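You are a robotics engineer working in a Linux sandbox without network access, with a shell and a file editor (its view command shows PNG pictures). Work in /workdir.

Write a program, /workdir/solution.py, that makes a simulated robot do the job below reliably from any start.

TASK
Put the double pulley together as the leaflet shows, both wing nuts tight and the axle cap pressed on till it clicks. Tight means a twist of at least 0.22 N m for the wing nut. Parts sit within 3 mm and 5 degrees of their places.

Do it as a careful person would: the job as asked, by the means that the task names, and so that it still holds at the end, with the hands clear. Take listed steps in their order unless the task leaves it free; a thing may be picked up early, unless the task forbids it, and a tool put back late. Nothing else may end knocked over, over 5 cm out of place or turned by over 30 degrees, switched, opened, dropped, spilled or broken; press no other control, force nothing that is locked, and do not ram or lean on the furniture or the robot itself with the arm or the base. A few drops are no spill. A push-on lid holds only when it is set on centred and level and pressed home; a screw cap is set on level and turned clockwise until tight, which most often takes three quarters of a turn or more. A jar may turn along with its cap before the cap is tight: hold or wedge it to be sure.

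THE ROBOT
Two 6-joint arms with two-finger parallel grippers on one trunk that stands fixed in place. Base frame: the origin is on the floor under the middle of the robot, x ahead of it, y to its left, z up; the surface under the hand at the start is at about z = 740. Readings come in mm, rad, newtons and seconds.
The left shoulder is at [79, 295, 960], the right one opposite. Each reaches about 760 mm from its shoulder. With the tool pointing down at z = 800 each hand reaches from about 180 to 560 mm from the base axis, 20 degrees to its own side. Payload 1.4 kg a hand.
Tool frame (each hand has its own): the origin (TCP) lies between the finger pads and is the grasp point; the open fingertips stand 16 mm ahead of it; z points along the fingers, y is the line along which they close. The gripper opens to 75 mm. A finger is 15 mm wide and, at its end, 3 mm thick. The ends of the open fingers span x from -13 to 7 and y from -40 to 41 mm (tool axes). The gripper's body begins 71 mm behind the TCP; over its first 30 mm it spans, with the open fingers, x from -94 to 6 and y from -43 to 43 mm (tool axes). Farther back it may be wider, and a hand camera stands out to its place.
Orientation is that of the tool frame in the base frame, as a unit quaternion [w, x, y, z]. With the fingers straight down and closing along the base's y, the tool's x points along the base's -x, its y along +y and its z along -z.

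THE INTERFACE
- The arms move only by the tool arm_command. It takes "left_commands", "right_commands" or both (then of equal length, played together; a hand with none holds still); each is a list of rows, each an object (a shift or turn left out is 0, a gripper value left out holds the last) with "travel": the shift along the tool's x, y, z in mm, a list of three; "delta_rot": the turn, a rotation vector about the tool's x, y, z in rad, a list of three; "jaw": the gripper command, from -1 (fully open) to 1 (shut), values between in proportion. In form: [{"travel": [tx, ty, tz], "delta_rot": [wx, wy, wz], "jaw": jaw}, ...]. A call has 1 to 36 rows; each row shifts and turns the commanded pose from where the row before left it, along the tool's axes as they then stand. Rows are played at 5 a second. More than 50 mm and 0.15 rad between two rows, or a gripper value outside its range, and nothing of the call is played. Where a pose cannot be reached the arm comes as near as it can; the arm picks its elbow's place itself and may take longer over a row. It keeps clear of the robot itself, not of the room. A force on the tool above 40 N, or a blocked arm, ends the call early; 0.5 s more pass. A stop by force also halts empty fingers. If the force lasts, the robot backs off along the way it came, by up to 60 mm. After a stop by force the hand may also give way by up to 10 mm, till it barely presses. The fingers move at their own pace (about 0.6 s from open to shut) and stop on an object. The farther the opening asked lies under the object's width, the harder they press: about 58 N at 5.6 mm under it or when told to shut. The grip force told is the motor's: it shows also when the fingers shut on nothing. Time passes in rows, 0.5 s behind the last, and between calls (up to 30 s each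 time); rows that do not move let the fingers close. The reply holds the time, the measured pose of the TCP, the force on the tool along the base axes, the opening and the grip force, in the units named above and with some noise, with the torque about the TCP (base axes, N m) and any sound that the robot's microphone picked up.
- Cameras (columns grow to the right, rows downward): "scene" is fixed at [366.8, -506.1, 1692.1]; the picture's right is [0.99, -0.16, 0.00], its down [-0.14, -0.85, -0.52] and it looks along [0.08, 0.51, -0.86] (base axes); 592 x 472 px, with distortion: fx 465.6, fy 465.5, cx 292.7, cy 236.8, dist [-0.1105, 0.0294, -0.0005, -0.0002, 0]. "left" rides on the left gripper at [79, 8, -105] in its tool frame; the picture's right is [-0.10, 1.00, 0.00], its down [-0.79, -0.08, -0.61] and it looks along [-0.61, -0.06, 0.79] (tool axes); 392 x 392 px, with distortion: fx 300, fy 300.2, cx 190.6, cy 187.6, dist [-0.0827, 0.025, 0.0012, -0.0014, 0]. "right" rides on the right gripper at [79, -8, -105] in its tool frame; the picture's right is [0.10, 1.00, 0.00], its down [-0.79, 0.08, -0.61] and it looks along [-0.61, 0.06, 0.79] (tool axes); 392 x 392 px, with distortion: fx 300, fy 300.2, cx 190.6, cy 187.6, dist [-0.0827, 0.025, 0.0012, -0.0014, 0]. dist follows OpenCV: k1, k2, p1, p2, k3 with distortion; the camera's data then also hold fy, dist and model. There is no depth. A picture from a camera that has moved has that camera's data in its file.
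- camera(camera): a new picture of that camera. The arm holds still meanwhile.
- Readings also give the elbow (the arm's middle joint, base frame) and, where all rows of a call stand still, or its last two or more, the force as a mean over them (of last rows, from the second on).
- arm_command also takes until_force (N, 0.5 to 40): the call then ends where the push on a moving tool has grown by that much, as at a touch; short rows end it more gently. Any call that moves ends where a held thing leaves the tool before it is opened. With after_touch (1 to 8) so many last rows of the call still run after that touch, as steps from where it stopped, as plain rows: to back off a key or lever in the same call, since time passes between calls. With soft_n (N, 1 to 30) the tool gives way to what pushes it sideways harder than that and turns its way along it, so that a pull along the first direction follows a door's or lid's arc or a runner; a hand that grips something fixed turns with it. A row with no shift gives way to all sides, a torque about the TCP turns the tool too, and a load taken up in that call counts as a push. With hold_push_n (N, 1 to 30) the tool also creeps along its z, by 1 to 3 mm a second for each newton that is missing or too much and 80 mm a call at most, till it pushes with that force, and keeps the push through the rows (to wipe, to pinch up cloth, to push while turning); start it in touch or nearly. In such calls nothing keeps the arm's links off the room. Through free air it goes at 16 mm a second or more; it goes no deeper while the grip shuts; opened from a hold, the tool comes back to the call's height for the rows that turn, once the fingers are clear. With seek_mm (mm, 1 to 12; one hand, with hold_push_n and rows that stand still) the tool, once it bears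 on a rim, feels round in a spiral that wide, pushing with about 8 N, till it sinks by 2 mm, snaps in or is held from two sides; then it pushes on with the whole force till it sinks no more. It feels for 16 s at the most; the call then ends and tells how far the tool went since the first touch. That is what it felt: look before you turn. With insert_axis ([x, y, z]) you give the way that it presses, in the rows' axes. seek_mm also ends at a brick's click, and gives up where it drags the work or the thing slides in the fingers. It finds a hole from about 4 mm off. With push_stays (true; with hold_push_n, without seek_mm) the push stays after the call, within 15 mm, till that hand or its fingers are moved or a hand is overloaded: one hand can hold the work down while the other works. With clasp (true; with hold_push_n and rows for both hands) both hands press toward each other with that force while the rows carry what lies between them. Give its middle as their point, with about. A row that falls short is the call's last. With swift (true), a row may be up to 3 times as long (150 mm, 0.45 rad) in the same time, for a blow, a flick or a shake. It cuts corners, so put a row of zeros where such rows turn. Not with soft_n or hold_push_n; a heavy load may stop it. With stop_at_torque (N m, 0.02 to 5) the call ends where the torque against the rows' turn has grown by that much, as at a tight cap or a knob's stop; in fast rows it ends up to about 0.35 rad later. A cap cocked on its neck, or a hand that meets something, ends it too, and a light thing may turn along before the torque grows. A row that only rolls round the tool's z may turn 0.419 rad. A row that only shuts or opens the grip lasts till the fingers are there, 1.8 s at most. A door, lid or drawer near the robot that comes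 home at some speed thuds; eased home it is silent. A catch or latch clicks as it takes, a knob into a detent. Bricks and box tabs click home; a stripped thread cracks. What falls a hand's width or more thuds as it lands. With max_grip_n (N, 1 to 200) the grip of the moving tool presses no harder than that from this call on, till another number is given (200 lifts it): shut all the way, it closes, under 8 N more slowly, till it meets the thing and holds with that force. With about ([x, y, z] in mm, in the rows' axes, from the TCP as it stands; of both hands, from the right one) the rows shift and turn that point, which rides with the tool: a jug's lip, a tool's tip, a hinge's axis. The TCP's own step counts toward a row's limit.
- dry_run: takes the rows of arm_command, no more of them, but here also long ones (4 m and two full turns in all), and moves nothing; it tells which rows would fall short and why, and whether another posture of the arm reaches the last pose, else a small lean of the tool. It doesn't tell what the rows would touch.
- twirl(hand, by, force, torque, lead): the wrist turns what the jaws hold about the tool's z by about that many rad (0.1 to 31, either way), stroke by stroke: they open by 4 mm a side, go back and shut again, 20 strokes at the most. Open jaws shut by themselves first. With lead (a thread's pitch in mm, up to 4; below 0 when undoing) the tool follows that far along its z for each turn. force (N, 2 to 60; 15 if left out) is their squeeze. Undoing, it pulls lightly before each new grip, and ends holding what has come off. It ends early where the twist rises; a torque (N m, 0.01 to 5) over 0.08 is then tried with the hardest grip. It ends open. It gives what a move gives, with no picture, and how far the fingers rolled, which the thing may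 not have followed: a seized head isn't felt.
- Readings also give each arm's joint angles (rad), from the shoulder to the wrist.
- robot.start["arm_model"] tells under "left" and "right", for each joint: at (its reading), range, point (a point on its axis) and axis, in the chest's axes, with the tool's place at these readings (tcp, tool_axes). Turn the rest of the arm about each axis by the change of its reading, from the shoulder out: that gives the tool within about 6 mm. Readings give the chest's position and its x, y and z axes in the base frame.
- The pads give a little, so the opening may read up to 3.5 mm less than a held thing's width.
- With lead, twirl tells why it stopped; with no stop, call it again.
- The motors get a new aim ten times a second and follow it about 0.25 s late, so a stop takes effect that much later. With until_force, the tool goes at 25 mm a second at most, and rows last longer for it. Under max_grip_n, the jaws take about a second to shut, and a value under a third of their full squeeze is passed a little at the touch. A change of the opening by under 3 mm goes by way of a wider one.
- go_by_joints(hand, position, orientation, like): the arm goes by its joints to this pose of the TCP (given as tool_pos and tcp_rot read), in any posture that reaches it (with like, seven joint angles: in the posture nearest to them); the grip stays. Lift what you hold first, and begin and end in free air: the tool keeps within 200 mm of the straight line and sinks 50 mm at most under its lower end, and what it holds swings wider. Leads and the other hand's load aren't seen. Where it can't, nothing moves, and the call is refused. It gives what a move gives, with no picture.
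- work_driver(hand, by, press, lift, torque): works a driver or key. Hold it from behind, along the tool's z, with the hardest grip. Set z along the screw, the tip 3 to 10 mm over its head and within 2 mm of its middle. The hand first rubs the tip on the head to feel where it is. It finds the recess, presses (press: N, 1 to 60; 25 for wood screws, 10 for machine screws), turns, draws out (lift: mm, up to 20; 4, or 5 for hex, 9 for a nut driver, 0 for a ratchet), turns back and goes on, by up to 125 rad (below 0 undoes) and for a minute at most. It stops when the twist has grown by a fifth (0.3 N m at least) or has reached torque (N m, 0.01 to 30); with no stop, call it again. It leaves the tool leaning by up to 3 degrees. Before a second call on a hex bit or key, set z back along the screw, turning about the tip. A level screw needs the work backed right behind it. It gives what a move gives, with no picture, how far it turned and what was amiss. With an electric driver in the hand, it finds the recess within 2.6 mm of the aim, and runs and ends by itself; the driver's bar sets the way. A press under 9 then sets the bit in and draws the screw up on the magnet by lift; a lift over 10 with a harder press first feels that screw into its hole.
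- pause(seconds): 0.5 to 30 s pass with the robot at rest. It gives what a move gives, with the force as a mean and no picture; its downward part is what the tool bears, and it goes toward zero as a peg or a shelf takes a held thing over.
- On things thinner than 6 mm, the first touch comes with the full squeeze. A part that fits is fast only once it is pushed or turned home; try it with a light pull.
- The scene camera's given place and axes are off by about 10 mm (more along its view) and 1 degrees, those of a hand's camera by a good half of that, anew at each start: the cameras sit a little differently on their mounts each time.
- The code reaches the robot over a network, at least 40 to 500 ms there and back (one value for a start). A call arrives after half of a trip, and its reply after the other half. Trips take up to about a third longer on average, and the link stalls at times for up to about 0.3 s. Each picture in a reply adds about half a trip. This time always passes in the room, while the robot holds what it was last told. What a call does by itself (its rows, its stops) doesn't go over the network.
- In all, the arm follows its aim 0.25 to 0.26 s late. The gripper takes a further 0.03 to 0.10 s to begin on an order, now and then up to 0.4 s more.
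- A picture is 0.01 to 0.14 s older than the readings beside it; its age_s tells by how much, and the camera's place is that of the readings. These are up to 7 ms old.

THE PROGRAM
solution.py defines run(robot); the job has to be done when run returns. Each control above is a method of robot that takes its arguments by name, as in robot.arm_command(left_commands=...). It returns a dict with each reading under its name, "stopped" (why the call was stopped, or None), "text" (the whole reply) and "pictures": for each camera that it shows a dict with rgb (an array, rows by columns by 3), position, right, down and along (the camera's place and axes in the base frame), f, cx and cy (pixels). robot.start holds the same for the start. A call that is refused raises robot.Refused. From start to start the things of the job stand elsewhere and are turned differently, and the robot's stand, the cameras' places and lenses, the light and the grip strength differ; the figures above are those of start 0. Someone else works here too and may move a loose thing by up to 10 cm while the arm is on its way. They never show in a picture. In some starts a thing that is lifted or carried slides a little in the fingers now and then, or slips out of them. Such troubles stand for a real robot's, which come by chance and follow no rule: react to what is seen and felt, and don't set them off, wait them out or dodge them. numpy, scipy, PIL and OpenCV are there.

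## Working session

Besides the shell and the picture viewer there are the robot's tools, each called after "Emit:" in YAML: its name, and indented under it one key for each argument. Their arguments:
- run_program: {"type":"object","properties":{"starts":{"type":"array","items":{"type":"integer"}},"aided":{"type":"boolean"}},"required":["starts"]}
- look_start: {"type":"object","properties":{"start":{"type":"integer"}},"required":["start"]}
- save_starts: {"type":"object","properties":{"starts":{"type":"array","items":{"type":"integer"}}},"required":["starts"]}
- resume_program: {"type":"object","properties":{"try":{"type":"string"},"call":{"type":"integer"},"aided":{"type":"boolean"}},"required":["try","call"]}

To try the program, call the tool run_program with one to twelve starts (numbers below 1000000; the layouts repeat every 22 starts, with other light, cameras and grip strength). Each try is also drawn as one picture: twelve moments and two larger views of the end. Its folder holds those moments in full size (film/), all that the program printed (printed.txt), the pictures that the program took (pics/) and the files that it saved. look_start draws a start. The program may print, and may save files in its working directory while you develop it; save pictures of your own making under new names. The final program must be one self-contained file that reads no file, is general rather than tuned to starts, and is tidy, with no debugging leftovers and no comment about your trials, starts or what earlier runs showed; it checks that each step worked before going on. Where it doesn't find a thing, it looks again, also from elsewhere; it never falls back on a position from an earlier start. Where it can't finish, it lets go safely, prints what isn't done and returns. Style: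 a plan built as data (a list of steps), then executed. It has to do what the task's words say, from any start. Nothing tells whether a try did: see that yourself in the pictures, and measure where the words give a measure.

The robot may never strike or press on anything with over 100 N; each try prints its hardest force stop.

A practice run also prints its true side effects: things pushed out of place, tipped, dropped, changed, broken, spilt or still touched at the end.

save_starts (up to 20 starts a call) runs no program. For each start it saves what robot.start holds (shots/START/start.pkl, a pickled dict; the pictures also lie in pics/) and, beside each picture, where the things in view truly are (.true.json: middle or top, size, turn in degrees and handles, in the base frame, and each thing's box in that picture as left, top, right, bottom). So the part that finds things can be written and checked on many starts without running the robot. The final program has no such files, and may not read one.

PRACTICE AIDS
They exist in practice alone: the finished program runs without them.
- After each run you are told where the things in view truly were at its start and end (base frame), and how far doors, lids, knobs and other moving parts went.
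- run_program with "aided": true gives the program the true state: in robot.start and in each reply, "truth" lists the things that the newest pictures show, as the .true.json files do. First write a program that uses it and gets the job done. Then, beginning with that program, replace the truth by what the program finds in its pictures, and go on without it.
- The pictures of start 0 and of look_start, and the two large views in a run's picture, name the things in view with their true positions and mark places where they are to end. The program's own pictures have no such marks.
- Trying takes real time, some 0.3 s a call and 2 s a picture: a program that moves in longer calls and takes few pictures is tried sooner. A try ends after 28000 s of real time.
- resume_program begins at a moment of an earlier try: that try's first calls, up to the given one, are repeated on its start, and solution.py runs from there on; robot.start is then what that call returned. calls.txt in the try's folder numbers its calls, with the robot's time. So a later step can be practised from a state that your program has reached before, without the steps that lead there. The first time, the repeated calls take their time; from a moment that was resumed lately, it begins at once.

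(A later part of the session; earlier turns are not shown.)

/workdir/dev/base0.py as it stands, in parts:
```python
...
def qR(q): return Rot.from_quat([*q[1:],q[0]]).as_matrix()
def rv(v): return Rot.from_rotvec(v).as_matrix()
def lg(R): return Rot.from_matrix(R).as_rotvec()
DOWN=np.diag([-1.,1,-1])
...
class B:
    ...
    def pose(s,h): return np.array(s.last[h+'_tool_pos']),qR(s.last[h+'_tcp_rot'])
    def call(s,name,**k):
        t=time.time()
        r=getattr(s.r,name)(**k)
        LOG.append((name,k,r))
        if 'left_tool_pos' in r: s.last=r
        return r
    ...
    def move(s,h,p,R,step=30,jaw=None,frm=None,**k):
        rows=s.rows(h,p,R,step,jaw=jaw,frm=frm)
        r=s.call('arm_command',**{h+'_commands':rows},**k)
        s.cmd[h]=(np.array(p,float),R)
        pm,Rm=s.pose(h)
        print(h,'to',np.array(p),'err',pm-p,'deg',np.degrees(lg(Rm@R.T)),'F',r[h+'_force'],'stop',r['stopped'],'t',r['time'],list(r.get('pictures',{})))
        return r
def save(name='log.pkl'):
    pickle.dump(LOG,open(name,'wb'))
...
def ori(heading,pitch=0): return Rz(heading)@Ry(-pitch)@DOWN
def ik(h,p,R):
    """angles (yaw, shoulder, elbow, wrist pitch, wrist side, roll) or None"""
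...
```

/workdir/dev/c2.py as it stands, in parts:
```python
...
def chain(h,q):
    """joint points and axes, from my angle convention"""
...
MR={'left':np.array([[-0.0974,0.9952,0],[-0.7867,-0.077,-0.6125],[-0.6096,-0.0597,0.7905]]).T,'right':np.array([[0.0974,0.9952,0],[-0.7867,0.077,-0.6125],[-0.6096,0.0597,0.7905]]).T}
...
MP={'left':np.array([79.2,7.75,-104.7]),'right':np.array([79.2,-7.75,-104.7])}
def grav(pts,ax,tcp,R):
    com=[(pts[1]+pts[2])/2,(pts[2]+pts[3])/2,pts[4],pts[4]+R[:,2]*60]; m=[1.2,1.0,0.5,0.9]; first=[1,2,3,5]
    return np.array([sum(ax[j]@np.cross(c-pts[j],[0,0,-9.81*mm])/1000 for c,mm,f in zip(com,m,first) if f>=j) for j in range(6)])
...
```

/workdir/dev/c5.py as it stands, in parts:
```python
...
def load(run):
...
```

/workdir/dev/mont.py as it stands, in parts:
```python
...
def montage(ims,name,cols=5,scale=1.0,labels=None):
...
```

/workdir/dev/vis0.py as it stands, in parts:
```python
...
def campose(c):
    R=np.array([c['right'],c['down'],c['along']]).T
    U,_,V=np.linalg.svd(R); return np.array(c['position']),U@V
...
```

```bash
cd /workdir; cat > dev/f2.py <<'E'
from c2 import *
for run in('005_start1','005_start16','005_start8'):
    L=pickle.load(open(f'runs/{run}/log.pkl','rb')); s=L[0][2]
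    cmd={h:(np.array(s[h+'_tool_pos']),qR(s[h+'_tcp_rot'])) for h in('left','right')}; c0=dict(cmd)
    rec={'left':[],'right':[]}; dirs={h:np.zeros(6) for h in cmd}
    for n,k,r in L[1:]:
        if n=='arm_command':
            for h in cmd:
                rows=k.get(h+'_commands')
                if not rows: continue
                p,R=cmd[h]; q0=ik(h,p,R); qs=[q0]
                for row in rows:
                    p=p+R@np.array(row.get('travel',[0,0,0])); R=R@rv(row.get('delta_rot',[0,0,0])); qs.append(ik(h,p,R))
                cmd[h]=(p,R)
                if any(q is None for q in qs): continue
                d=qs[-1]-qs[-2]
                if np.abs(d).max()>1e-9: dirs[h]=d
            last=r
        if n=='camera' and k['camera']!='scene':
            h=k['camera']; p,R=campose(r['pictures'][h]); tR=R@MR[h].T; tp=p-tR@MP[h]
            q=ik(h,tp,tR); pts,ax,tcp,R=chain(h,q)
            rec[h].append((q,dirs[h],grav(pts,ax,tcp,R),cmd[h],tp))
    for h in rec:
        rr=rec[h][4:]; Q,Dd,Gv=[np.array([r[i] for r in rr]) for i in range(3)]; ok=np.abs(Dd)>0.008
        def err(x):
            T=rv(np.radians(x[3:6])); return np.degrees(Q-np.array([ik(h,c0[h][0]+x[:3]+T@(r[3][0]-c0[h][0]),T@r[3][1]) for r in rr]))
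        def res(x):
            e=err(x)-(-x[6:12]*np.sign(Dd)+x[12:18]*Gv-x[18:24]*np.sign(Dd)*np.abs(Gv))
            return np.r_[(e*ok).ravel(),x[:3]*0.01,x[12:]*0.05]
        s=least_squares(res,np.zeros(24),loss='soft_l1',f_scale=0.1); x=s.x; e=s.fun[:Q.size].reshape(Q.shape)
        print(run,h,'T',x[:6],'fric',x[6:12],'g',x[12:18],'gf',x[18:24],'res',np.sqrt((e**2).sum(0)/ok.sum(0)))
        if run=='005_start1' and h=='right':
            E=err(x)
            for i in range(len(Q)): print(E[i],np.degrees(Dd[i]),Gv[i,1:4])
E
python3 dev/f2.py
```

```text
005_start1 left T [-1.1  -0.23 -0.8  -0.27  0.3   0.01] fric [ 0.11  0.54 -1.    0.37  0.33  0.22] g [-0.   -0.02  0.03 -0.38 -0.53  0.  ] gf [ 0.   -0.03  0.26 -0.7   0.22  0.  ] res [0.21 0.41 0.69 0.4  0.17 0.23]
005_start1 right T [-0.46 -1.43  2.2  -0.29 -0.03  0.03] fric [0.17 0.1  0.15 0.45 0.22 0.16] g [ 0.    0.05 -0.08 -0.05  0.55 -0.  ] gf [-0.    0.05  0.04 -0.48 -0.13  0.  ] res [0.19 0.35 0.74 0.47 0.12 0.2 ]
[-0.1   0.1  -0.25  0.34  0.16  0.16] [ 1.1   2.26 -1.34 -0.92  0.   -5.57] [ 7.77  4.23 -0.  ]
[ 0.06  1.04 -0.36 -0.04  0.16  0.05] [-0.05 -0.38  0.1   0.28 -0.    6.56] [ 8.17  4.4  -0.02]
[-0.22  0.24  0.02  0.31  0.28 -0.29] [ 0.04 -3.97  3.97 -0.    0.    5.97] [ 4.7   4.27 -0.01]
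[-0.11 -0.23 -0.03  0.18  0.42  0.66] [ 3.02  2.75 -2.23 -2.45 -0.78 -2.8 ] [6.85 4.47 0.37]
[-0.19  0.04 -0.81  0.29 -0.01 -0.29] [ 2.05  3.37 -7.75  7.51  2.08  5.23] [8.42 4.62 0.01]
[-0.45 -0.08 -0.44  0.01  0.18 -0.08] [ 0.97  1.8  -3.66  1.86 -0.   -5.89] [10.11  4.71  0.01]
[ 0.03 -0.44  0.27  0.19  0.01  0.13] [-4.67  0.61 -0.1  -0.51  0.   -9.65] [ 8.35  4.56 -0.  ]
[-0.08 -0.69  1.26 -0.97  0.35 -0.04] [  2.52   9.19 -14.44   6.67  -2.13   4.36] [11.12  4.59 -0.1 ]
[ 0.33  0.73 -0.74  0.81 -0.08  0.18] [-4.41 -3.26  5.53 -3.62  4.86 -0.15] [8.93 4.56 0.14]
[ 0.17  0.32 -1.06  1.01  0.12  0.31] [ 4.48  0.55  0.63 -4.32 -0.61  4.93] [8.18 4.68 0.64]
[ 0.04  0.24 -0.92  0.05  0.01 -0.34] [-0.64  2.47 -5.01  4.18  0.65  5.73] [11.11  4.71  0.02]
[ 0.24  0.88 -0.83  0.73 -0.08  0.36] [-0.52 -2.38  3.53 -1.15 -0.   -7.17] [ 6.09  4.06 -0.02]
[-0.15 -0.25  0.02 -0.05  0.   -0.26] [ 1.09  0.72 -1.43 -0.1   0.07  7.96] [10.77  4.73  0.05]
[-0.26  1.86 -3.21 -2.53  0.25  0.14] [ 1.37 -0.69  0.87 -0.43 -0.75 -5.12] [11.59  4.74  0.1 ]
[ 0.08  0.88 -0.79  0.48 -0.3   0.21] [-2.94 -0.71  1.59 -0.88 -0.   -9.52] [ 9.64  4.58 -0.02]
[ 0.1   0.57 -1.08  0.81  0.1  -0.26] [-0.71 -0.3   0.92 -0.62 -0.    5.82] [10.73  4.63 -0.01]
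[-0.15  0.44 -0.27  0.38  0.08  0.04] [ 1.28 -2.91  3.62 -0.71  0.   -5.  ] [ 8.14  4.44 -0.02]
[-0.38 -0.19 -0.34  0.45  0.25 -0.32] [ 5.26  1.29 -1.27 -0.74 -2.59  8.17] [7.52 4.6  0.3 ]
[ 0.27 -0.41 -0.11 -0.17  0.24  0.1 ] [-3.81  3.8  -6.61  4.02 -0.7  -7.92] [8.83 4.67 0.02]
[-0.01 -0.05  0.14 -0.56  0.41 -0.01] [ 3.21  5.14 -9.62  4.49  0.    2.93] [10.66  4.69  0.01]
[ 0.07  1.1  -0.77  0.21 -0.44  0.05] [-4.6  -4.32  9.72 -6.51  3.78 -5.77] [7.56 4.49 0.19]
[-0.06  0.88 -0.76  0.11  0.23  0.01] [ 0.56 -2.59  3.12  0.1  -2.09 -5.15] [ 5.27  4.17 -0.01]
[ 0.11  0.14 -0.77  0.12  0.1  -0.18] [-0.14  0.6  -1.14  0.53 -0.    6.61] [9.44 4.64 0.01]
[-0.12  0.44  0.06 -0.14  0.14  0.3 ] [ 2.72 -5.76  8.54 -6.16 -1.6  -3.03] [6.42 4.59 0.35]
[-0.32 -0.46  0.83 -0.32 -0.36 -0.21] [ 2.47  0.34 -1.79  6.37  3.88  2.59] [ 6.05  4.3  -0.22]
[-0.04  0.06 -0.89  0.75 -0.2   0.05] [-0.41  0.87 -0.77 -0.72  0.19 -7.  ] [10.27  4.62 -0.  ]
[ 0.53  1.01 -0.5   0.12 -0.29  0.27] [-5.38 -1.17  1.51 -0.34 -0.    0.22] [ 6.88  4.17 -0.01]
[-0.67  0.7  -0.74  0.25  0.22 -0.4 ] [ 6.46 -0.03 -0.16 -1.62 -2.05  9.94] [4.97 4.57 0.39]
[-0.16 -0.09  0.28 -0.64  0.14 -0.04] [ 2.22  4.45 -6.99  2.96 -1.05  4.27] [7.33 4.8  0.37]
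[ 0.51 -0.07 -0.84  0.53 -0.28  0.35] [-4.28  3.18 -4.88  2.05  0.96 -3.83] [8.11 4.97 0.38]
[-0.15  0.98 -0.5  -0.03 -0.1   0.37] [ 0.92 -3.9   7.82 -8.33  2.6  -0.75] [6.48 4.91 0.69]
[-0.2  -0.59  0.28 -0.28 -0.26 -0.03] [ 1.01  3.27 -5.14  3.53  1.52  7.28] [10.66  4.65  0.01]
[ 0.36  0.91 -1.45  0.9   0.16  0.53] [ 6.11 -0.46  0.73  2.   -4.02  1.58] [ 8.24  4.32 -0.11]
[-0.14 -0.17 -0.08 -0.76 -0.24 -0.35] [-4.68  4.28 -6.93  3.76  2.93  1.06] [9.22 4.65 0.03]
[-0.23  0.82 -0.56  0.21  0.07  0.04] [ 0.55 -0.76  2.04 -1.28  0.   -5.85] [ 8.27  4.27 -0.01]
[-0.21  0.02 -0.21 -0.27 -0.01  0.36] [ 4.28  1.83 -3.49  1.66  0.   -2.  ] [8.57 4.49 0.01]
[ 0.3  -1.09  1.82 -1.37 -0.45  0.27] [ -2.12   6.9  -12.3    6.07   1.92  -8.56] [11.69  4.84  0.14]
[ 0.04  0.7  -0.16 -0.39  0.12 -0.16] [-0.76 -0.63  1.05  1.64 -1.02  5.41] [10.59  4.41 -0.27]
[ 0.11  1.1  -1.13  0.59 -0.22 -0.12] [-1.76 -1.94  3.55 -3.07  0.13  4.9 ] [ 9.4   4.48 -0.02]
[ 0.26 -1.06  1.17 -1.08 -0.08 -0.04] [-0.2   1.53 -3.4   1.86 -0.    6.26] [10.94  4.72  0.03]
[-0.13  0.37  0.38 -0.81  0.06 -0.25] [ 4.97 -0.06 -0.83  0.89  0.    2.11] [ 8.34  4.65 -0.  ]
[-0.05 -0.5   0.74 -1.24 -0.12  0.06] [ -0.07   8.77 -11.23   2.46  -0.    -4.49] [10.13  4.71  0.02]
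[ 0.18  0.88 -0.64 -0.24 -0.44  0.12] [-0.75 -0.58  0.54  1.53  1.69 -7.72] [6.98 4.9  0.41]
[ 0.28  0.3  -1.5   0.22  0.21 -0.02] [ -2.39   6.62 -10.48   5.32  -2.49   3.53] [11.04  4.71  0.03]
[-0.34  0.29  0.38 -0.69 -0.07 -0.35] [ 4.64  0.78 -1.92  1.14  0.    2.45] [ 8.95  4.53 -0.  ]
005_start16 left T [-0.49  1.23  0.76 -0.3  -0.11  0.1 ] fric [ 0.12 -0.43  0.13  0.48  0.31  0.28] g [-0.    0.01  0.04 -0.01  0.29  0.  ] gf [ 0.    0.1   0.04 -0.42 -0.56  0.  ] res [0.18 0.29 0.53 0.37 0.19 0.18]
005_start16 right T [-0.88 -0.46 -0.11 -0.32  0.06  0.03] fric [0.1  0.17 1.33 0.28 0.26 0.19] g [-0.    0.   -0.01 -0.48 -0.29  0.  ] gf [ 0.    0.03 -0.25  0.    0.21  0.  ] res [0.16 0.27 0.45 0.29 0.18 0.18]
005_start8 left T [-0.73  1.61  0.29 -0.23  0.09  0.06] fric [0.16 0.13 0.1  0.38 0.33 0.21] g [ 0.    0.02 -0.05  0.5  -0.11  0.  ] gf [-0.    0.04  0.05 -0.88  0.16  0.  ] res [0.21 0.43 0.79 0.5  0.15 0.22]
005_start8 right T [ 0.47  0.6   1.17 -0.2  -0.27 -0.07] fric [ 0.13  0.55 -1.36  0.06  0.28  0.19] g [ 0.   -0.01  0.03 -0.28 -0.33 -0.  ] gf [-0.   -0.03  0.32  0.35  0.33  0.  ] res [0.18 0.38 0.68 0.46 0.14 0.21]
```

```bash
cd /workdir; cat > dev/e3.py <<'E'
def run(robot):
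    b=B(robot); h='right'; out=open('out.txt','w')
    def go(p,R,n=1,hold=0,tag=''):
        p0,R0=b.cmd[h]; d=(np.array(p)-p0)/n
        rows=[{'travel':(R0.T@d).tolist()}]*n+[{}]*hold
        r=b.call('arm_command',right_commands=rows); b.cmd[h]=(np.array(p,float),R)
        pm,Rm=b.pose(h)
        print(tag,np.array(p)-P0,'at',pm-P0,'err',pm-p,'deg',np.degrees(lg(Rm@R.T)),'q',np.round(np.degrees(np.array(r['right_joint angles'])-Q0),2),'F',r['right_force'],r['time'],file=out,flush=True)
    try:
        b.move('left',[250,450,950],DOWN)
        P0=np.array([380.,-20,830]); R=ori(40)
        b.move(h,P0+[0,0,30],R); b.move(h,P0,R); Q0=np.array(b.last['right_joint angles'])
        for i in range(3): go(P0,R,hold=4,tag='wait')
        u=ori(40)@[-1,0,0]; v=np.cross([0,0,1],u); p=P0.copy()
        for name,d in(('rad',u),('tan',v),('z',np.array([0,0,-1.]))):
            for s in [1]*7+[-1]*12+[1]*5:
                p=p+s*d; go(p,R,tag=name)
        for k in range(3):
            for n in (1,4,10):
                go(P0+[0,0,20],R,n=2,tag='up'); go(P0,R,n=n,tag='down%d'%n)
        for k in range(3):
            go(P0+[0,0,20]+5*v,R,n=2,tag='up+'); go(P0,R,n=4,tag='down')
            go(P0+[0,0,20]-5*v,R,n=2,tag='up-'); go(P0,R,n=4,tag='down')
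        for k in range(12): p=P0-[0,0,3*k]; go(p,R,tag='desc')
    finally:
        save()
E
cat dev/base0.py dev/e3.py > solution.py
```

```text
(no output)
```

Emit:
run_program:
  starts: [1]
  aided: true

```text
start 1: the program ran to its end; ended at 113 s after 120 calls; force stops 0; side effects: none; picture: runs/006_start1/film.png
truly, at the start (base frame, mm): pulley frame middle [430.0, 90.0, 766.0], turned -16.0 degrees; pulley wheel middle [360.0, -68.0, 746.0], turned 76.0 degrees; cheek plate middle [566.0, 342.0, 760.0], turned -69.0 degrees; eye plate middle [467.0, 305.0, 760.0], turned -69.0 degrees; brass spacer middle [426.0, -8.0, 747.0], turned -149.0 degrees; brass spacer middle [526.0, -82.0, 747.0], turned 0.0 degrees; pulley wheel middle [468.0, -173.0, 750.0], turned 87.0 degrees; brass spacer middle [420.0, -83.0, 747.0], turned 114.0 degrees; brass spacer middle [404.0, -260.0, 751.0], turned -174.0 degrees; wing nut middle [632.0, -40.0, 750.0], turned -44.0 degrees; wing nut middle [507.0, -399.0, 750.0], turned 8.0 degrees; axle cap middle [570.0, -182.0, 751.0], turned -141.0 degrees; plate tray middle [520.0, 320.0, 749.0], turned -69.0 degrees; wheel tray middle [518.0, -247.0, 747.0], turned -90.0 degrees
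truly, at the end (base frame, mm): pulley frame middle [430.0, 90.0, 766.0], turned -16.0 degrees; pulley wheel middle [360.0, -68.0, 746.0], turned 76.0 degrees; cheek plate middle [566.0, 342.0, 760.0], turned -69.0 degrees; eye plate middle [467.0, 305.0, 760.0], turned -69.0 degrees; brass spacer middle [426.0, -8.0, 747.0], turned -149.0 degrees; brass spacer middle [526.0, -82.0, 747.0], turned 0.0 degrees; pulley wheel middle [468.0, -173.0, 750.0], turned 87.0 degrees; brass spacer middle [420.0, -83.0, 747.0], turned 114.0 degrees; brass spacer middle [404.0, -260.0, 751.0], turned -174.0 degrees; wing nut middle [632.0, -40.0, 750.0], turned -44.0 degrees; wing nut middle [507.0, -399.0, 750.0], turned 8.0 degrees; axle cap middle [570.0, -182.0, 751.0], turned -141.0 degrees; wheel tray middle [518.0, -247.0, 747.0], turned -90.0 degrees; plate tray middle [520.0, 320.0, 749.0], turned -69.0 degrees; double pulley leaflet middle [802.0, -84.0, 873.0], turned -80.0 degrees
left to [250 450 950] err [ 1.9 -2.1 -0.4] deg [ 0.23  0.11 -0.11] F [0.3, -0.6, 0.4] stop None t 2.4 []
right to [380. -20. 860.] err [ 0.4 -2.4  0.3] deg [ 0.4  -0.1  -0.27] F [-2.4, -2.0, -0.4] stop None t 5.9 []
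right to [380. -20. 830.] err [-0.6 -4.5 -0.5] deg [ 0.07  0.15 -0.38] F [-1.7, -0.6, -0.2] stop None t 6.7 []
```

```bash
cd /workdir; cat $(ls -d runs/*|tail -1)/out.txt
```

```text
wait [0. 0. 0.] at [-1.2 -3.9 -0.2] err [-1.2 -3.9 -0.2] deg [ 0.03  0.25 -0.27] q [ 0.06 -0.06  0.    0.    0.    0.    0.  ] F [0.5, 0.4, -0.2] 8.3
wait [0. 0. 0.] at [-1.2 -3.9 -0.3] err [-1.2 -3.9 -0.3] deg [ 0.03  0.25 -0.27] q [ 0.06 -0.06  0.    0.    0.    0.    0.  ] F [-0.2, -0.5, 1.3] 9.8
wait [0. 0. 0.] at [-1.2 -4.  -0.3] err [-1.2 -4.  -0.3] deg [ 0.03  0.25 -0.27] q [ 0.06 -0.06  0.    0.    0.    0.    0.  ] F [-0.2, 0.7, 0.2] 11.4
rad [0.77 0.64 0.  ] at [ 0.1 -2.4 -0.4] err [-0.67 -3.04 -0.4 ] deg [ 0.22  0.08 -0.38] q [ 0.06  0.34  0.   -0.63  0.11  0.    0.  ] F [-1.0, 0.0, 0.1] 12.2
rad [1.53 1.29 0.  ] at [2.4 0.1 0.8] err [ 0.87 -1.19  0.8 ] deg [ 0.4  -0.1  -0.23] q [ 0.17  0.92  0.   -2.01  0.74  0.    0.  ] F [0.5, -0.3, 0.2] 12.9
rad [2.3  1.93 0.  ] at [4.1 0.4 0.9] err [ 1.8  -1.53  0.9 ] deg [ 0.4  -0.1  -0.27] q [ 0.06  1.2   0.   -2.75  1.03  0.    0.  ] F [-0.4, -0.5, 0.1] 13.7
rad [3.06 2.57 0.  ] at [4.5 2.2 1.1] err [ 1.44 -0.37  1.1 ] deg [ 0.4  -0.1  -0.23] q [ 0.17  1.72  0.   -3.55  1.55  0.    0.  ] F [-2.4, -1.1, -0.2] 14.5
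rad [3.83 3.21 0.  ] at [5.2 2.3 1.2] err [ 1.37 -0.91  1.2 ] deg [ 0.4  -0.1  -0.23] q [ 0.17  1.83  0.   -3.84  1.6   0.    0.  ] F [-1.6, -0.5, 0.4] 15.2
rad [4.6  3.86 0.  ] at [6.1 3.  0.8] err [ 1.5  -0.86  0.8 ] deg [ 0.4  -0.1  -0.23] q [ 0.17  2.23  0.   -4.41  1.83  0.    0.  ] F [-0.3, -1.5, 0.2] 16.0
rad [5.36 4.5  0.  ] at [6.2 3.1 0.9] err [ 0.84 -1.4   0.9 ] deg [ 0.4  -0.1  -0.23] q [ 0.17  2.23  0.   -4.41  1.83  0.    0.  ] F [-0.8, -1.3, -0.4] 16.8
rad [4.6  3.86 0.  ] at [6.2 3.3 1.1] err [ 1.6  -0.56  1.1 ] deg [ 0.44 -0.21 -0.23] q [ 0.17  2.12  0.   -4.41  1.83  0.    0.  ] F [0.3, 1.1, 0.7] 17.5
rad [3.83 3.21 0.  ] at [5.1 2.4 0.1] err [ 1.27 -0.81  0.1 ] deg [ 0.22  0.08 -0.23] q [ 0.17  2.12  0.   -4.13  1.83  0.    0.  ] F [0.1, -0.5, -0.3] 18.3
rad [3.06 2.57 0.  ] at [ 2.3  0.2 -1.9] err [-0.76 -2.37 -1.9 ] deg [-0.2   0.54 -0.23] q [ 0.17  2.01  0.   -3.32  1.83  0.    0.  ] F [-0.1, 0.9, 0.0] 19.0
rad [2.3  1.93 0.  ] at [ 2.3  0.  -2.1] err [ 0.   -1.93 -2.1 ] deg [-0.2   0.54 -0.23] q [ 0.17  2.12  0.   -3.32  1.83  0.    0.  ] F [0.3, 0.4, 1.0] 19.8
rad [1.53 1.29 0.  ] at [ 1.1 -1.1 -2.8] err [-0.43 -2.39 -2.8 ] deg [-0.38  0.71 -0.23] q [ 0.17  1.95  0.   -2.81  1.6   0.    0.  ] F [1.3, -0.7, -0.3] 20.6
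rad [0.77 0.64 0.  ] at [ 0.5 -2.2 -3. ] err [-0.27 -2.84 -3.  ] deg [-0.38  0.71 -0.38] q [ 0.06  1.72  0.   -2.41  1.55  0.    0.  ] F [1.6, 2.5, -0.2] 21.3
rad [0. 0. 0.] at [-1.5 -2.4 -2.8] err [-1.5 -2.4 -2.8] deg [-0.42  0.82 -0.23] q [ 0.29  1.2   0.   -1.6   1.15  0.    0.11] F [0.1, 0.8, 0.1] 22.1
rad [-0.77 -0.64  0.  ] at [-1.7 -2.9 -2.6] err [-0.93 -2.26 -2.6 ] deg [-0.38  0.71 -0.23] q [ 0.17  1.03  0.   -1.15  0.8   0.    0.  ] F [1.8, 1.4, 0.5] 22.9
rad [-1.53 -1.29  0.  ] at [-2.5 -3.6 -3.9] err [-0.97 -2.31 -3.9 ] deg [-0.38  0.71 -0.23] q [ 0.17  0.92  0.   -0.74  0.63  0.    0.  ] F [0.5, 0.3, 0.4] 23.6
rad [-2.3  -1.93  0.  ] at [-4.  -4.  -2.8] err [-1.7  -2.07 -2.8 ] deg [-0.46  0.93 -0.23] q [ 0.29  0.63  0.   -0.4   0.74  0.    0.11] F [-0.4, -1.2, -0.2] 24.4
rad [-3.06 -2.57  0.  ] at [-3.8 -3.6 -2.7] err [-0.74 -1.03 -2.7 ] deg [-0.2   0.54 -0.23] q [0.29 0.34 0.   0.06 0.23 0.   0.11] F [2.8, 2.0, -0.3] 25.1
rad [-3.83 -3.21  0.  ] at [-4.2 -4.7 -3.2] err [-0.37 -1.49 -3.2 ] deg [-0.42  0.82 -0.23] q [0.29 0.34 0.   0.06 0.34 0.   0.11] F [1.0, 0.7, -0.2] 25.9
rad [-3.06 -2.57  0.  ] at [-4.2 -4.6 -3.2] err [-1.14 -2.03 -3.2 ] deg [-0.42  0.82 -0.23] q [0.29 0.34 0.   0.06 0.34 0.   0.11] F [0.3, 1.2, -0.2] 26.7
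rad [-2.3  -1.93  0.  ] at [-3.7 -4.  -2.6] err [-1.4  -2.07 -2.6 ] deg [-0.24  0.65 -0.23] q [0.29 0.34 0.   0.   0.34 0.   0.11] F [-0.9, 0.5, -0.5] 27.4
rad [-1.53 -1.29  0.  ] at [-2.  -2.9 -1.3] err [-0.47 -1.61 -1.3 ] deg [-0.16  0.43 -0.23] q [ 0.29  0.34  0.   -0.4   0.34  0.    0.  ] F [-0.2, -1.0, -0.9] 28.2
rad [-0.77 -0.64  0.  ] at [-0.5 -1.9  0.2] err [ 0.27 -1.26  0.2 ] deg [ 0.18  0.19 -0.23] q [ 0.29  0.34  0.   -0.8   0.4   0.    0.  ] F [0.1, -0.4, -0.7] 29.0
rad [0. 0. 0.] at [ 0.7 -0.6  0.7] err [ 0.7 -0.6  0.7] deg [ 0.25 -0.03 -0.23] q [ 0.29  0.52  0.   -1.32  0.52  0.    0.  ] F [-0.5, -0.9, 0.6] 29.8
tan [-0.64  0.77  0.  ] at [ 0.5 -0.2  0.6] err [ 1.14 -0.97  0.6 ] deg [ 0.25 -0.03 -0.23] q [ 0.29  0.52  0.   -1.43  0.52  0.    0.11] F [-0.9, -1.4, 1.1] 30.6
tan [-1.29  1.53  0.  ] at [0.3 0.2 0.7] err [ 1.59 -1.33  0.7 ] deg [ 0.25 -0.03 -0.12] q [ 0.4   0.52  0.   -1.43  0.52  0.    0.11] F [0.5, -0.8, -0.5] 31.3
tan [-1.93  2.3   0.  ] at [-0.5  1.6  0.7] err [ 1.43 -0.7   0.7 ] deg [ 0.4  -0.1  -0.12] q [ 0.57  0.63  0.   -1.43  0.52  0.    0.34] F [0.0, -0.4, -0.1] 32.1
tan [-2.57  3.06  0.  ] at [-0.6  2.2  1.4] err [ 1.97 -0.86  1.4 ] deg [ 0.4  -0.1  -0.12] q [ 0.57  0.63  0.   -1.6   0.63  0.    0.34] F [-0.4, -1.1, 0.5] 32.9
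tan [-3.21  3.83  0.  ] at [-0.5  2.3  1.4] err [ 2.71 -1.53  1.4 ] deg [ 0.4  -0.1  -0.12] q [ 0.57  0.63  0.   -1.6   0.63  0.    0.34] F [-0.6, -1.6, 0.1] 33.6
tan [-3.86  4.6   0.  ] at [-2.   4.3  1.8] err [ 1.86 -0.3   1.8 ] deg [ 0.44 -0.21 -0.12] q [ 0.86  0.52  0.   -1.6   0.52  0.    0.63] F [1.3, 1.3, -0.8] 34.4
tan [-4.5   5.36  0.  ] at [-3.3  5.2  1.4] err [ 1.2  -0.16  1.4 ] deg [ 0.29 -0.14 -0.12] q [ 1.09  0.63  0.   -1.6   0.63  0.    0.8 ] F [-0.7, -1.1, 0.3] 35.2
tan [-3.86  4.6   0.  ] at [-3.1  4.5  2.4] err [ 0.76 -0.1   2.4 ] deg [ 0.25 -0.03 -0.12] q [ 1.09  0.52  0.   -1.83  0.92  0.    0.8 ] F [-0.1, -0.6, -0.1] 35.9
tan [-3.21  3.83  0.  ] at [-2.9  4.5  2. ] err [0.31 0.67 2.  ] deg [ 0.25 -0.03 -0.12] q [ 0.97  0.63  0.   -1.72  0.8   0.    0.8 ] F [0.6, -0.7, -0.9] 36.7
tan [-2.57  3.06  0.  ] at [-2.4  4.1  1.9] err [0.17 1.04 1.9 ] deg [ 0.25 -0.03 -0.23] q [ 0.86  0.63  0.   -1.72  0.8   0.    0.74] F [0.2, -0.3, 0.6] 37.5
tan [-1.93  2.3   0.  ] at [-1.6  3.   1.5] err [0.33 0.7  1.5 ] deg [ 0.25 -0.03 -0.27] q [ 0.8   0.63  0.   -1.72  0.8   0.    0.63] F [-2.9, -1.9, 0.0] 38.2
tan [-1.29  1.53  0.  ] at [-1.3  3.5  2.5] err [-0.01  1.97  2.5 ] deg [ 0.44 -0.21 -0.12] q [ 0.8   0.52  0.   -1.72  0.74  0.    0.52] F [1.9, 1.3, 0.6] 39.0
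tan [-0.64  0.77  0.  ] at [-1.1  2.3  1.8] err [-0.46  1.53  1.8 ] deg [ 0.25 -0.03 -0.23] q [ 0.69  0.63  0.   -1.72  0.8   0.    0.4 ] F [0.2, 0.3, 0.3] 39.8
tan [0. 0. 0.] at [-0.6  1.9  1.8] err [-0.6  1.9  1.8] deg [ 0.29 -0.14 -0.23] q [ 0.57  0.63  0.   -1.72  0.74  0.    0.4 ] F [0.0, -0.2, -0.4] 40.5
tan [ 0.64 -0.77  0.  ] at [-0.2  1.5  1.8] err [-0.84  2.27  1.8 ] deg [ 0.25 -0.03 -0.12] q [ 0.46  0.63  0.   -1.72  0.8   0.    0.34] F [0.8, 0.2, 0.5] 41.3
tan [ 1.29 -1.53  0.  ] at [0.3 0.5 1.4] err [-0.99  2.03  1.4 ] deg [ 0.22  0.08 -0.12] q [ 0.4   0.63  0.   -1.72  0.8   0.    0.11] F [-2.2, -0.9, 0.2] 42.0
tan [ 1.93 -2.3   0.  ] at [ 1.6 -1.   1.8] err [-0.33  1.3   1.8 ] deg [ 0.25 -0.03 -0.23] q [ 0.17  0.63  0.   -1.72  0.8   0.   -0.06] F [-1.2, -0.5, 0.1] 42.8
tan [ 2.57 -3.06  0.  ] at [ 2.  -1.1  1.6] err [-0.57  1.96  1.6 ] deg [ 0.4  -0.1  -0.23] q [ 0.06  0.63  0.   -1.72  0.74  0.   -0.06] F [-0.6, 0.0, 0.8] 43.5
tan [ 3.21 -3.83  0.  ] at [ 3.7 -2.3  2.2] err [0.49 1.53 2.2 ] deg [ 0.25 -0.03 -0.23] q [-0.11  0.74  0.   -2.01  1.03  0.   -0.29] F [-0.8, -0.3, 0.2] 44.3
tan [ 2.57 -3.06  0.  ] at [ 2.3 -2.9  1.5] err [-0.27  0.16  1.5 ] deg [ 0.22  0.08 -0.23] q [-0.11  0.74  0.   -1.83  1.03  0.   -0.29] F [-1.4, -1.9, 0.0] 45.1
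tan [ 1.93 -2.3   0.  ] at [ 2.2 -2.2  1.4] err [0.27 0.1  1.4 ] deg [ 0.22  0.08 -0.12] q [ 0.    0.74  0.   -1.83  0.92  0.   -0.29] F [0.4, -0.7, 0.4] 45.9
tan [ 1.29 -1.53  0.  ] at [ 1.8 -1.9  1.3] err [ 0.51 -0.37  1.3 ] deg [ 0.22  0.08 -0.12] q [ 0.06  0.74  0.   -1.83  0.92  0.   -0.17] F [0.5, -0.1, 0.3] 46.6
tan [ 0.64 -0.77  0.  ] at [ 2.1 -1.6  1.5] err [ 1.46 -0.83  1.5 ] deg [ 0.22  0.08 -0.12] q [ 0.06  0.74  0.   -1.83  0.92  0.   -0.17] F [0.6, -0.7, 0.6] 47.4
tan [0. 0. 0.] at [ 1.  -1.3  1.2] err [ 1.  -1.3  1.2] deg [ 0.18  0.19 -0.12] q [ 0.17  0.74  0.   -1.83  1.03  0.   -0.06] F [-1.8, -2.4, 0.2] 48.1
z [ 0.  0. -1.] at [ 1.5 -1.2  0.9] err [ 1.5 -1.2  1.9] deg [ 0.22  0.08 -0.12] q [ 0.06  0.74  0.   -1.72  0.8   0.   -0.17] F [0.8, 0.3, 0.3] 48.9
z [ 0.  0. -2.] at [ 0.5 -1.1 -0.3] err [ 0.5 -1.1  1.7] deg [ 0.22  0.08 -0.12] q [ 0.17  0.74  0.   -1.32  0.52  0.   -0.06] F [2.0, 1.6, 0.2] 49.7
z [ 0.  0. -3.] at [ 1.  -1.7 -1.1] err [ 1.  -1.7  1.9] deg [ 0.18  0.19 -0.12] q [ 0.17  0.74  0.   -1.32  0.4   0.   -0.06] F [0.3, 0.0, 0.8] 50.5
z [ 0.  0. -4.] at [ 0.2 -2.3 -2.1] err [ 0.2 -2.3  1.9] deg [ 0.07  0.15 -0.12] q [ 0.17  0.74  0.   -1.03  0.34  0.   -0.06] F [-0.2, 0.1, 0.1] 51.2
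z [ 0.  0. -5.] at [ 0.3 -1.9 -2.7] err [ 0.3 -1.9  2.3] deg [ 0.07  0.15 -0.12] q [ 0.17  0.74  0.   -0.92  0.11  0.   -0.06] F [0.4, 0.3, 0.3] 52.0
z [ 0.  0. -6.] at [ 0.6 -1.9 -3.5] err [ 0.6 -1.9  2.5] deg [ 0.18  0.19 -0.12] q [ 0.17  0.8   0.   -0.8  -0.06  0.   -0.06] F [0.0, -0.5, -0.2] 52.7
z [ 0.  0. -7.] at [ 0.1 -1.7 -4.1] err [ 0.1 -1.7  2.9] deg [ 0.07  0.15 -0.12] q [ 0.17  0.92  0.   -0.8  -0.06  0.    0.  ] F [-0.5, 0.2, 0.8] 53.5
z [ 0.  0. -6.] at [-0.8 -1.8 -4. ] err [-0.8 -1.8  2. ] deg [-0.01  0.36 -0.12] q [ 0.29  0.92  0.   -0.8   0.    0.    0.  ] F [-1.5, -3.3, 0.4] 54.3
z [ 0.  0. -5.] at [ 0.  -1.2 -3.6] err [ 0.  -1.2  1.4] deg [ 0.18  0.19 -0.12] q [ 0.29  0.8   0.   -0.8  -0.06  0.    0.  ] F [-0.2, 0.7, 0.1] 55.1
z [ 0.  0. -4.] at [ 0.2 -1.  -2.9] err [ 0.2 -1.   1.1] deg [ 0.07  0.15 -0.23] q [ 0.29  0.92  0.   -1.15  0.23  0.    0.  ] F [-0.7, -0.7, -0.6] 55.8
z [ 0.  0. -3.] at [ 0.3 -0.8 -2.8] err [ 0.3 -0.8  0.2] deg [ 0.18  0.19 -0.23] q [ 0.29  0.8   0.   -1.15  0.11  0.    0.  ] F [-0.5, -1.1, -0.1] 56.6
z [ 0.  0. -2.] at [ 0.6 -0.9 -1.5] err [ 0.6 -0.9  0.5] deg [ 0.18  0.19 -0.23] q [ 0.29  0.8   0.   -1.32  0.34  0.    0.  ] F [-1.0, -0.6, 0.1] 57.4
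z [ 0.  0. -1.] at [ 0.6 -0.9 -1.4] err [ 0.6 -0.9 -0.4] deg [ 0.18  0.19 -0.23] q [ 0.29  0.8   0.   -1.32  0.4   0.    0.  ] F [0.1, -0.6, 0.0] 58.1
z [0. 0. 0.] at [ 1.4 -0.3  0.5] err [ 1.4 -0.3  0.5] deg [ 0.22  0.08 -0.23] q [ 0.29  0.8   0.   -1.83  0.74  0.    0.  ] F [-0.1, -0.6, 0.6] 58.9
z [0. 0. 1.] at [ 1.4 -0.2  0.4] err [ 1.4 -0.2 -0.6] deg [ 0.22  0.08 -0.23] q [ 0.29  0.8   0.   -1.83  0.74  0.    0.  ] F [-0.3, -0.4, -0.4] 59.7
z [0. 0. 2.] at [2.2 0.4 2.4] err [2.2 0.4 0.4] deg [ 0.4  -0.1  -0.23] q [ 0.17  0.8   0.   -2.35  1.15  0.    0.  ] F [0.0, -0.1, 0.1] 60.4
z [0. 0. 3.] at [2.  0.3 3.6] err [2.  0.3 0.6] deg [ 0.25 -0.03 -0.12] q [ 0.29  0.8   0.   -2.52  1.43  0.    0.  ] F [-0.3, 0.4, -0.2] 61.2
z [0. 0. 4.] at [1.9 0.2 3.2] err [ 1.9  0.2 -0.8] deg [ 0.22  0.08 -0.12] q [ 0.29  0.8   0.   -2.41  1.43  0.    0.  ] F [0.7, 0.2, -0.6] 62.0
z [0. 0. 5.] at [ 1.1 -0.5  3.6] err [ 1.1 -0.5 -1.4] deg [ 0.07  0.15 -0.12] q [ 0.29  0.8   0.   -2.41  1.6   0.    0.  ] F [-1.0, -0.9, 0.1] 62.7
z [0. 0. 4.] at [ 1.1 -0.4  3.6] err [ 1.1 -0.4 -0.4] deg [ 0.07  0.15 -0.12] q [ 0.29  0.8   0.   -2.41  1.6   0.    0.  ] F [-0.8, -0.5, -0.2] 63.5
z [0. 0. 3.] at [ 0.9 -0.6  3.3] err [ 0.9 -0.6  0.3] deg [ 0.07  0.15 -0.12] q [ 0.29  0.8   0.   -2.35  1.55  0.    0.  ] F [0.7, -0.2, 0.0] 64.3
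z [0. 0. 2.] at [ 0.1 -1.3  1.8] err [ 0.1 -1.3 -0.2] deg [-0.01  0.36 -0.12] q [ 0.29  0.8   0.   -2.01  1.43  0.    0.  ] F [1.1, 0.4, 0.5] 65.0
z [0. 0. 1.] at [-0.4 -1.5  0.8] err [-0.4 -1.5 -0.2] deg [-0.16  0.43 -0.23] q [ 0.29  0.8   0.   -1.83  1.32  0.    0.  ] F [0.2, 1.1, -0.7] 65.8
z [0. 0. 0.] at [-0.4 -1.5  0.6] err [-0.4 -1.5  0.6] deg [-0.16  0.43 -0.23] q [ 0.29  0.92  0.   -1.83  1.32  0.    0.  ] F [-0.1, -0.3, 0.6] 66.6
up [ 0.  0. 20.] at [-0.8 -1.7 14.5] err [-0.8 -1.7 -5.5] deg [-0.34  0.61 -0.12] q [ 0.29  0.4   0.   -4.01  4.3   0.    0.  ] F [-0.3, 0.3, -1.2] 67.5
down1 [0. 0. 0.] at [-0.7  0.3  1.5] err [-0.7  0.3  1.5] deg [ 0.18  0.19 -0.12] q [ 0.46  0.52  0.   -1.55  0.8   0.    0.23] F [0.1, 0.0, -0.2] 68.3
up [ 0.  0. 20.] at [-0.3 -2.1 14.4] err [-0.3 -2.1 -5.6] deg [-0.2   0.54 -0.38] q [ 0.17  0.34  0.   -4.01  4.24  0.    0.11] F [-2.1, -1.7, 0.1] 69.3
down4 [0. 0. 0.] at [0.1 0.5 3.4] err [0.1 0.5 3.4] deg [ 0.25 -0.03 -0.12] q [ 0.4   0.4   0.   -1.83  1.03  0.    0.23] F [0.9, 0.4, 1.1] 70.7
up [ 0.  0. 20.] at [-1.8 -1.8 14.7] err [-1.8 -1.8 -5.3] deg [-0.38  0.71 -0.23] q [ 0.29  0.23  0.   -3.72  4.24  0.    0.11] F [0.7, -0.3, -0.3] 71.7
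down10 [0. 0. 0.] at [-0.2 -1.1  3.8] err [-0.2 -1.1  3.8] deg [ 0.03  0.25 -0.23] q [ 0.29  0.4   0.   -1.72  1.32  0.    0.11] F [0.5, 0.1, -0.7] 74.2
up [ 0.  0. 20.] at [ 0.  -1.3 15.2] err [ 0.  -1.3 -4.8] deg [-0.2   0.54 -0.23] q [ 0.17  0.23  0.   -4.01  4.24  0.    0.11] F [0.9, -0.2, -0.5] 75.2
down1 [0. 0. 0.] at [2.2 0.4 3. ] err [2.2 0.4 3. ] deg [ 0.29 -0.14 -0.38] q [ 0.17  0.8   0.   -2.35  1.15  0.    0.11] F [1.8, 1.7, -0.5] 76.0
up [ 0.  0. 20.] at [-0.5 -2.7 13.2] err [-0.5 -2.7 -6.8] deg [-0.24  0.65 -0.27] q [ 0.17  0.34  0.   -3.61  3.9   0.    0.  ] F [-0.7, 0.2, -1.0] 76.9
down4 [0. 0. 0.] at [0.7 0.6 3.6] err [0.7 0.6 3.6] deg [ 0.4  -0.1  -0.12] q [ 0.4   0.52  0.   -1.95  1.15  0.    0.11] F [0.0, 0.6, -0.5] 78.3
up [ 0.  0. 20.] at [-1.2 -1.2 14.1] err [-1.2 -1.2 -5.9] deg [-0.2   0.54 -0.12] q [ 0.4   0.11  0.   -3.61  3.9   0.    0.11] F [-0.8, -0.3, -0.6] 79.3
down10 [0. 0. 0.] at [0.4 0.1 2.8] err [0.4 0.1 2.8] deg [ 0.29 -0.14 -0.12] q [ 0.4   0.4   0.   -1.72  0.92  0.    0.11] F [0.6, 0.7, 0.3] 81.9
up [ 0.  0. 20.] at [-0.6 -1.7 14.2] err [-0.6 -1.7 -5.8] deg [-0.24  0.65 -0.23] q [ 0.29  0.34  0.   -4.01  4.24  0.    0.11] F [-2.1, -1.6, -1.5] 83.0
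down1 [0. 0. 0.] at [2.6 0.6 3.1] err [2.6 0.6 3.1] deg [ 0.48 -0.31 -0.12] q [ 0.17  0.63  0.   -2.23  0.92  0.    0.  ] F [-0.9, -0.2, 0.0] 83.8
up [ 0.  0. 20.] at [-0.2 -1.8 13.4] err [-0.2 -1.8 -6.6] deg [-0.24  0.65 -0.12] q [ 0.17  0.52  0.   -4.01  4.13  0.   -0.06] F [-0.3, 0.0, 0.1] 84.7
down4 [0. 0. 0.] at [-0.2 -2.5  0.8] err [-0.2 -2.5  0.8] deg [ 0.03  0.25 -0.23] q [ 0.17  0.52  0.   -1.2   0.8   0.    0.  ] F [1.9, 0.7, 0.7] 86.1
up [ 0.  0. 20.] at [-0.6 -1.2 15.1] err [-0.6 -1.2 -4.9] deg [-0.2   0.54 -0.01] q [ 0.29  0.34  0.   -4.13  4.24  0.    0.  ] F [-0.3, 0.1, -1.1] 87.0
down10 [0. 0. 0.] at [-0.3 -0.3  2.2] err [-0.3 -0.3  2.2] deg [ 0.18  0.19 -0.01] q [ 0.4   0.63  0.   -1.72  1.15  0.    0.  ] F [-0.7, 0.2, 0.0] 89.6
up+ [-3.21  3.83 20.  ] at [-3.7  0.6 14. ] err [-0.49 -3.23 -6.  ] deg [-0.34  0.61 -0.01] q [ 0.8   0.11  0.   -3.55  3.9   0.    0.4 ] F [1.2, -0.7, -1.1] 90.5
down [0. 0. 0.] at [-0.4  1.1  3.8] err [-0.4  1.1  3.8] deg [ 0.29 -0.14 -0.12] q [ 0.46  0.34  0.   -1.6   0.92  0.    0.23] F [2.1, 2.1, 0.6] 91.9
up- [ 3.21 -3.83 20.  ] at [ 0.8 -3.  15.1] err [-2.41  0.83 -4.9 ] deg [-0.2   0.54 -0.12] q [ 0.06  0.23  0.   -3.9   4.24  0.   -0.17] F [-2.6, -1.4, -1.1] 93.0
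down [0. 0. 0.] at [-0.8 -1.3  2.4] err [-0.8 -1.3  2.4] deg [ 0.18  0.19 -0.01] q [ 0.4   0.34  0.   -1.32  0.92  0.   -0.06] F [0.5, 0.8, -0.7] 94.3
up+ [-3.21  3.83 20.  ] at [-3.8 -0.3 14.6] err [-0.59 -4.13 -5.4 ] deg [-0.24  0.65 -0.01] q [ 0.69 -0.06  0.   -3.21  3.9   0.    0.4 ] F [-2.1, -2.1, -1.0] 95.3
down [0. 0. 0.] at [0.4 0.7 4.1] err [0.4 0.7 4.1] deg [ 0.44 -0.21 -0.23] q [ 0.4   0.34  0.   -1.72  0.92  0.    0.23] F [0.1, 0.5, 1.0] 96.7
up- [ 3.21 -3.83 20.  ] at [ 0.9 -4.6 14.6] err [-2.31 -0.77 -5.4 ] deg [-0.24  0.65 -0.12] q [-0.11  0.    0.   -3.55  3.9   0.   -0.4 ] F [-1.1, -0.9, -0.2] 97.6
down [0. 0. 0.] at [ 0.7 -0.4  3.8] err [ 0.7 -0.4  3.8] deg [ 0.25 -0.03 -0.01] q [ 0.29  0.34  0.   -1.6   1.03  0.   -0.06] F [0.2, -0.3, -0.2] 99.0
up+ [-3.21  3.83 20.  ] at [-3.7  2.2 13.9] err [-0.49 -1.63 -6.1 ] deg [-0.2   0.54 -0.01] q [ 0.86  0.23  0.   -3.72  3.9   0.    0.52] F [-0.4, 0.7, -1.0] 100.0
down [0. 0. 0.] at [-0.7  1.6  3.4] err [-0.7  1.6  3.4] deg [ 0.25 -0.03 -0.12] q [ 0.57  0.52  0.   -1.95  1.15  0.    0.34] F [0.5, 0.5, 0.0] 101.3
up- [ 3.21 -3.83 20.  ] at [ 0.3 -3.1 14.5] err [-2.91  0.73 -5.5 ] deg [-0.24  0.65 -0.12] q [ 0.06  0.34  0.   -3.9   4.24  0.   -0.17] F [-0.2, -1.3, -0.6] 102.3
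down [0. 0. 0.] at [-0.6 -0.5  1.4] err [-0.6 -0.5  1.4] deg [0.22 0.08 0.13] q [ 0.4   0.34  0.   -1.15  0.52  0.    0.  ] F [1.4, 0.9, 1.4] 103.7
desc [0. 0. 0.] at [-0.6 -1.2  1.6] err [-0.6 -1.2  1.6] deg [ 0.18  0.19 -0.01] q [ 0.4   0.34  0.   -1.15  0.74  0.   -0.06] F [-0.7, 0.4, 0.4] 104.4
desc [ 0.  0. -3.] at [-0.4 -0.9  0. ] err [-0.4 -0.9  3. ] deg [ 0.25 -0.03 -0.01] q [ 0.29  0.34  0.   -0.8   0.23  0.   -0.06] F [-0.1, -0.3, 0.2] 105.2
desc [ 0.  0. -6.] at [-0.1 -1.4 -2.6] err [-0.1 -1.4  3.4] deg [ 0.22  0.08 -0.12] q [ 0.29  0.52  0.   -0.4  -0.29  0.   -0.06] F [-0.8, -0.1, 0.5] 105.9
desc [ 0.  0. -9.] at [-0.1 -1.  -4.7] err [-0.1 -1.   4.3] deg [ 0.25 -0.03 -0.12] q [ 0.29  0.74  0.   -0.34 -0.69  0.    0.  ] F [-0.3, -0.3, 0.3] 106.7
desc [  0.   0. -12.] at [-0.5 -1.3 -9.7] err [-0.5 -1.3  2.3] deg [ 0.18  0.19 -0.12] q [ 0.29  1.15  0.    0.17 -1.26  0.    0.  ] F [-1.1, -0.5, 0.9] 107.5
desc [  0.   0. -15.] at [ -0.6  -1.4 -12.1] err [-0.6 -1.4  2.9] deg [ 0.18  0.19 -0.01] q [ 0.29  1.2   0.    0.4  -1.66  0.    0.  ] F [-0.9, -0.5, -0.5] 108.2
desc [  0.   0. -18.] at [ -0.3  -0.1 -15.3] err [-0.3 -0.1  2.7] deg [ 0.25 -0.03 -0.01] q [ 0.4   1.55  0.    0.69 -2.46  0.    0.  ] F [-1.0, -1.3, 0.9] 109.0
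desc [  0.   0. -21.] at [  0.2  -0.4 -17.2] err [ 0.2 -0.4  3.8] deg [ 0.25 -0.03 -0.12] q [ 0.29  1.72  0.    0.8  -2.81  0.    0.  ] F [0.0, -0.6, -0.4] 109.8
desc [  0.   0. -24.] at [ -0.1   0.  -20.2] err [-0.1  0.   3.8] deg [ 0.25 -0.03 -0.01] q [ 0.4   2.01  0.    0.86 -3.09  0.    0.  ] F [-0.3, 0.0, 0.6] 110.5
desc [  0.   0. -27.] at [ -0.2   0.5 -23.6] err [-0.2  0.5  3.4] deg [ 0.25 -0.03 -0.01] q [ 0.46  2.23  0.    1.26 -3.78  0.    0.  ] F [0.0, -0.4, 1.0] 111.3
desc [  0.   0. -30.] at [  0.1  -1.5 -26.5] err [ 0.1 -1.5  3.5] deg [ 0.07  0.15 -0.23] q [ 0.29  2.52  0.    1.49 -3.95  0.    0.  ] F [-0.4, -0.4, 0.3] 112.0
desc [  0.   0. -33.] at [  0.3   0.7 -29.5] err [0.3 0.7 3.5] deg [ 0.29 -0.14 -0.01] q [ 0.4   2.75  0.    1.66 -4.76  0.    0.11] F [0.9, -0.4, 0.3] 112.8
```

```bash
cd /workdir; cat > dev/lay.py <<'E'
import json,glob,numpy as np,cv2
def layout(s):
    T=[]
    for c in('scene','left','right'):
        d=json.load(open(f'shots/{s}/pics/000_{c}.true.json')); d=d if isinstance(d,list) else d['things']
        for t in d:
            if not any(u['name']==t['name'] and u['centre']==t['centre'] for u in T): T.append(t)
    return T
if __name__=='__main__':
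    ims=[]
    col={'pulley frame':(255,0,0),'cheek plate':(255,100,100),'eye plate':(90,90,90),'brass spacer':(200,150,0),'pulley wheel':(0,160,0),'wing nut':(0,0,255),'axle cap':(0,0,0)}
    for s in list(range(22))+[22,23]:
        im=np.full((300,450,3),255,np.uint8); f=lambda p:(int((600-p[1])*0.375),int((900-p[0])*0.375))
        for sg in(1,-1):
            for r in(490,600): cv2.circle(im,f((60,300*sg)),int(r*0.375),(200,200,255),1)
        cv2.circle(im,f((330,0)),3,(255,0,255),-1)
        for t in layout(s):
            a=np.radians(t['yaw']); u=np.array([np.cos(a),np.sin(a)])*t['size'][0]/2; v=np.array([-np.sin(a),np.cos(a)])*t['size'][1]/2; c=np.array(t['centre'][:2])
            cv2.polylines(im,[np.array([f(c+u+v),f(c+u-v),f(c-u-v),f(c-u+v)])],True,col.get(t['name'],(150,150,150)),2 if t['name'] in col else 1)
        cv2.putText(im,str(s),(5,20),0,0.6,(0,0,0),1); cv2.rectangle(im,(0,0),(449,299),(0,0,0)); ims.append(im)
    import sys; sys.path.insert(0,'dev'); from mont import montage
    montage(ims,'tmp/a.png',cols=4)
E
python3 dev/lay.py
```

```text
(no output)
```

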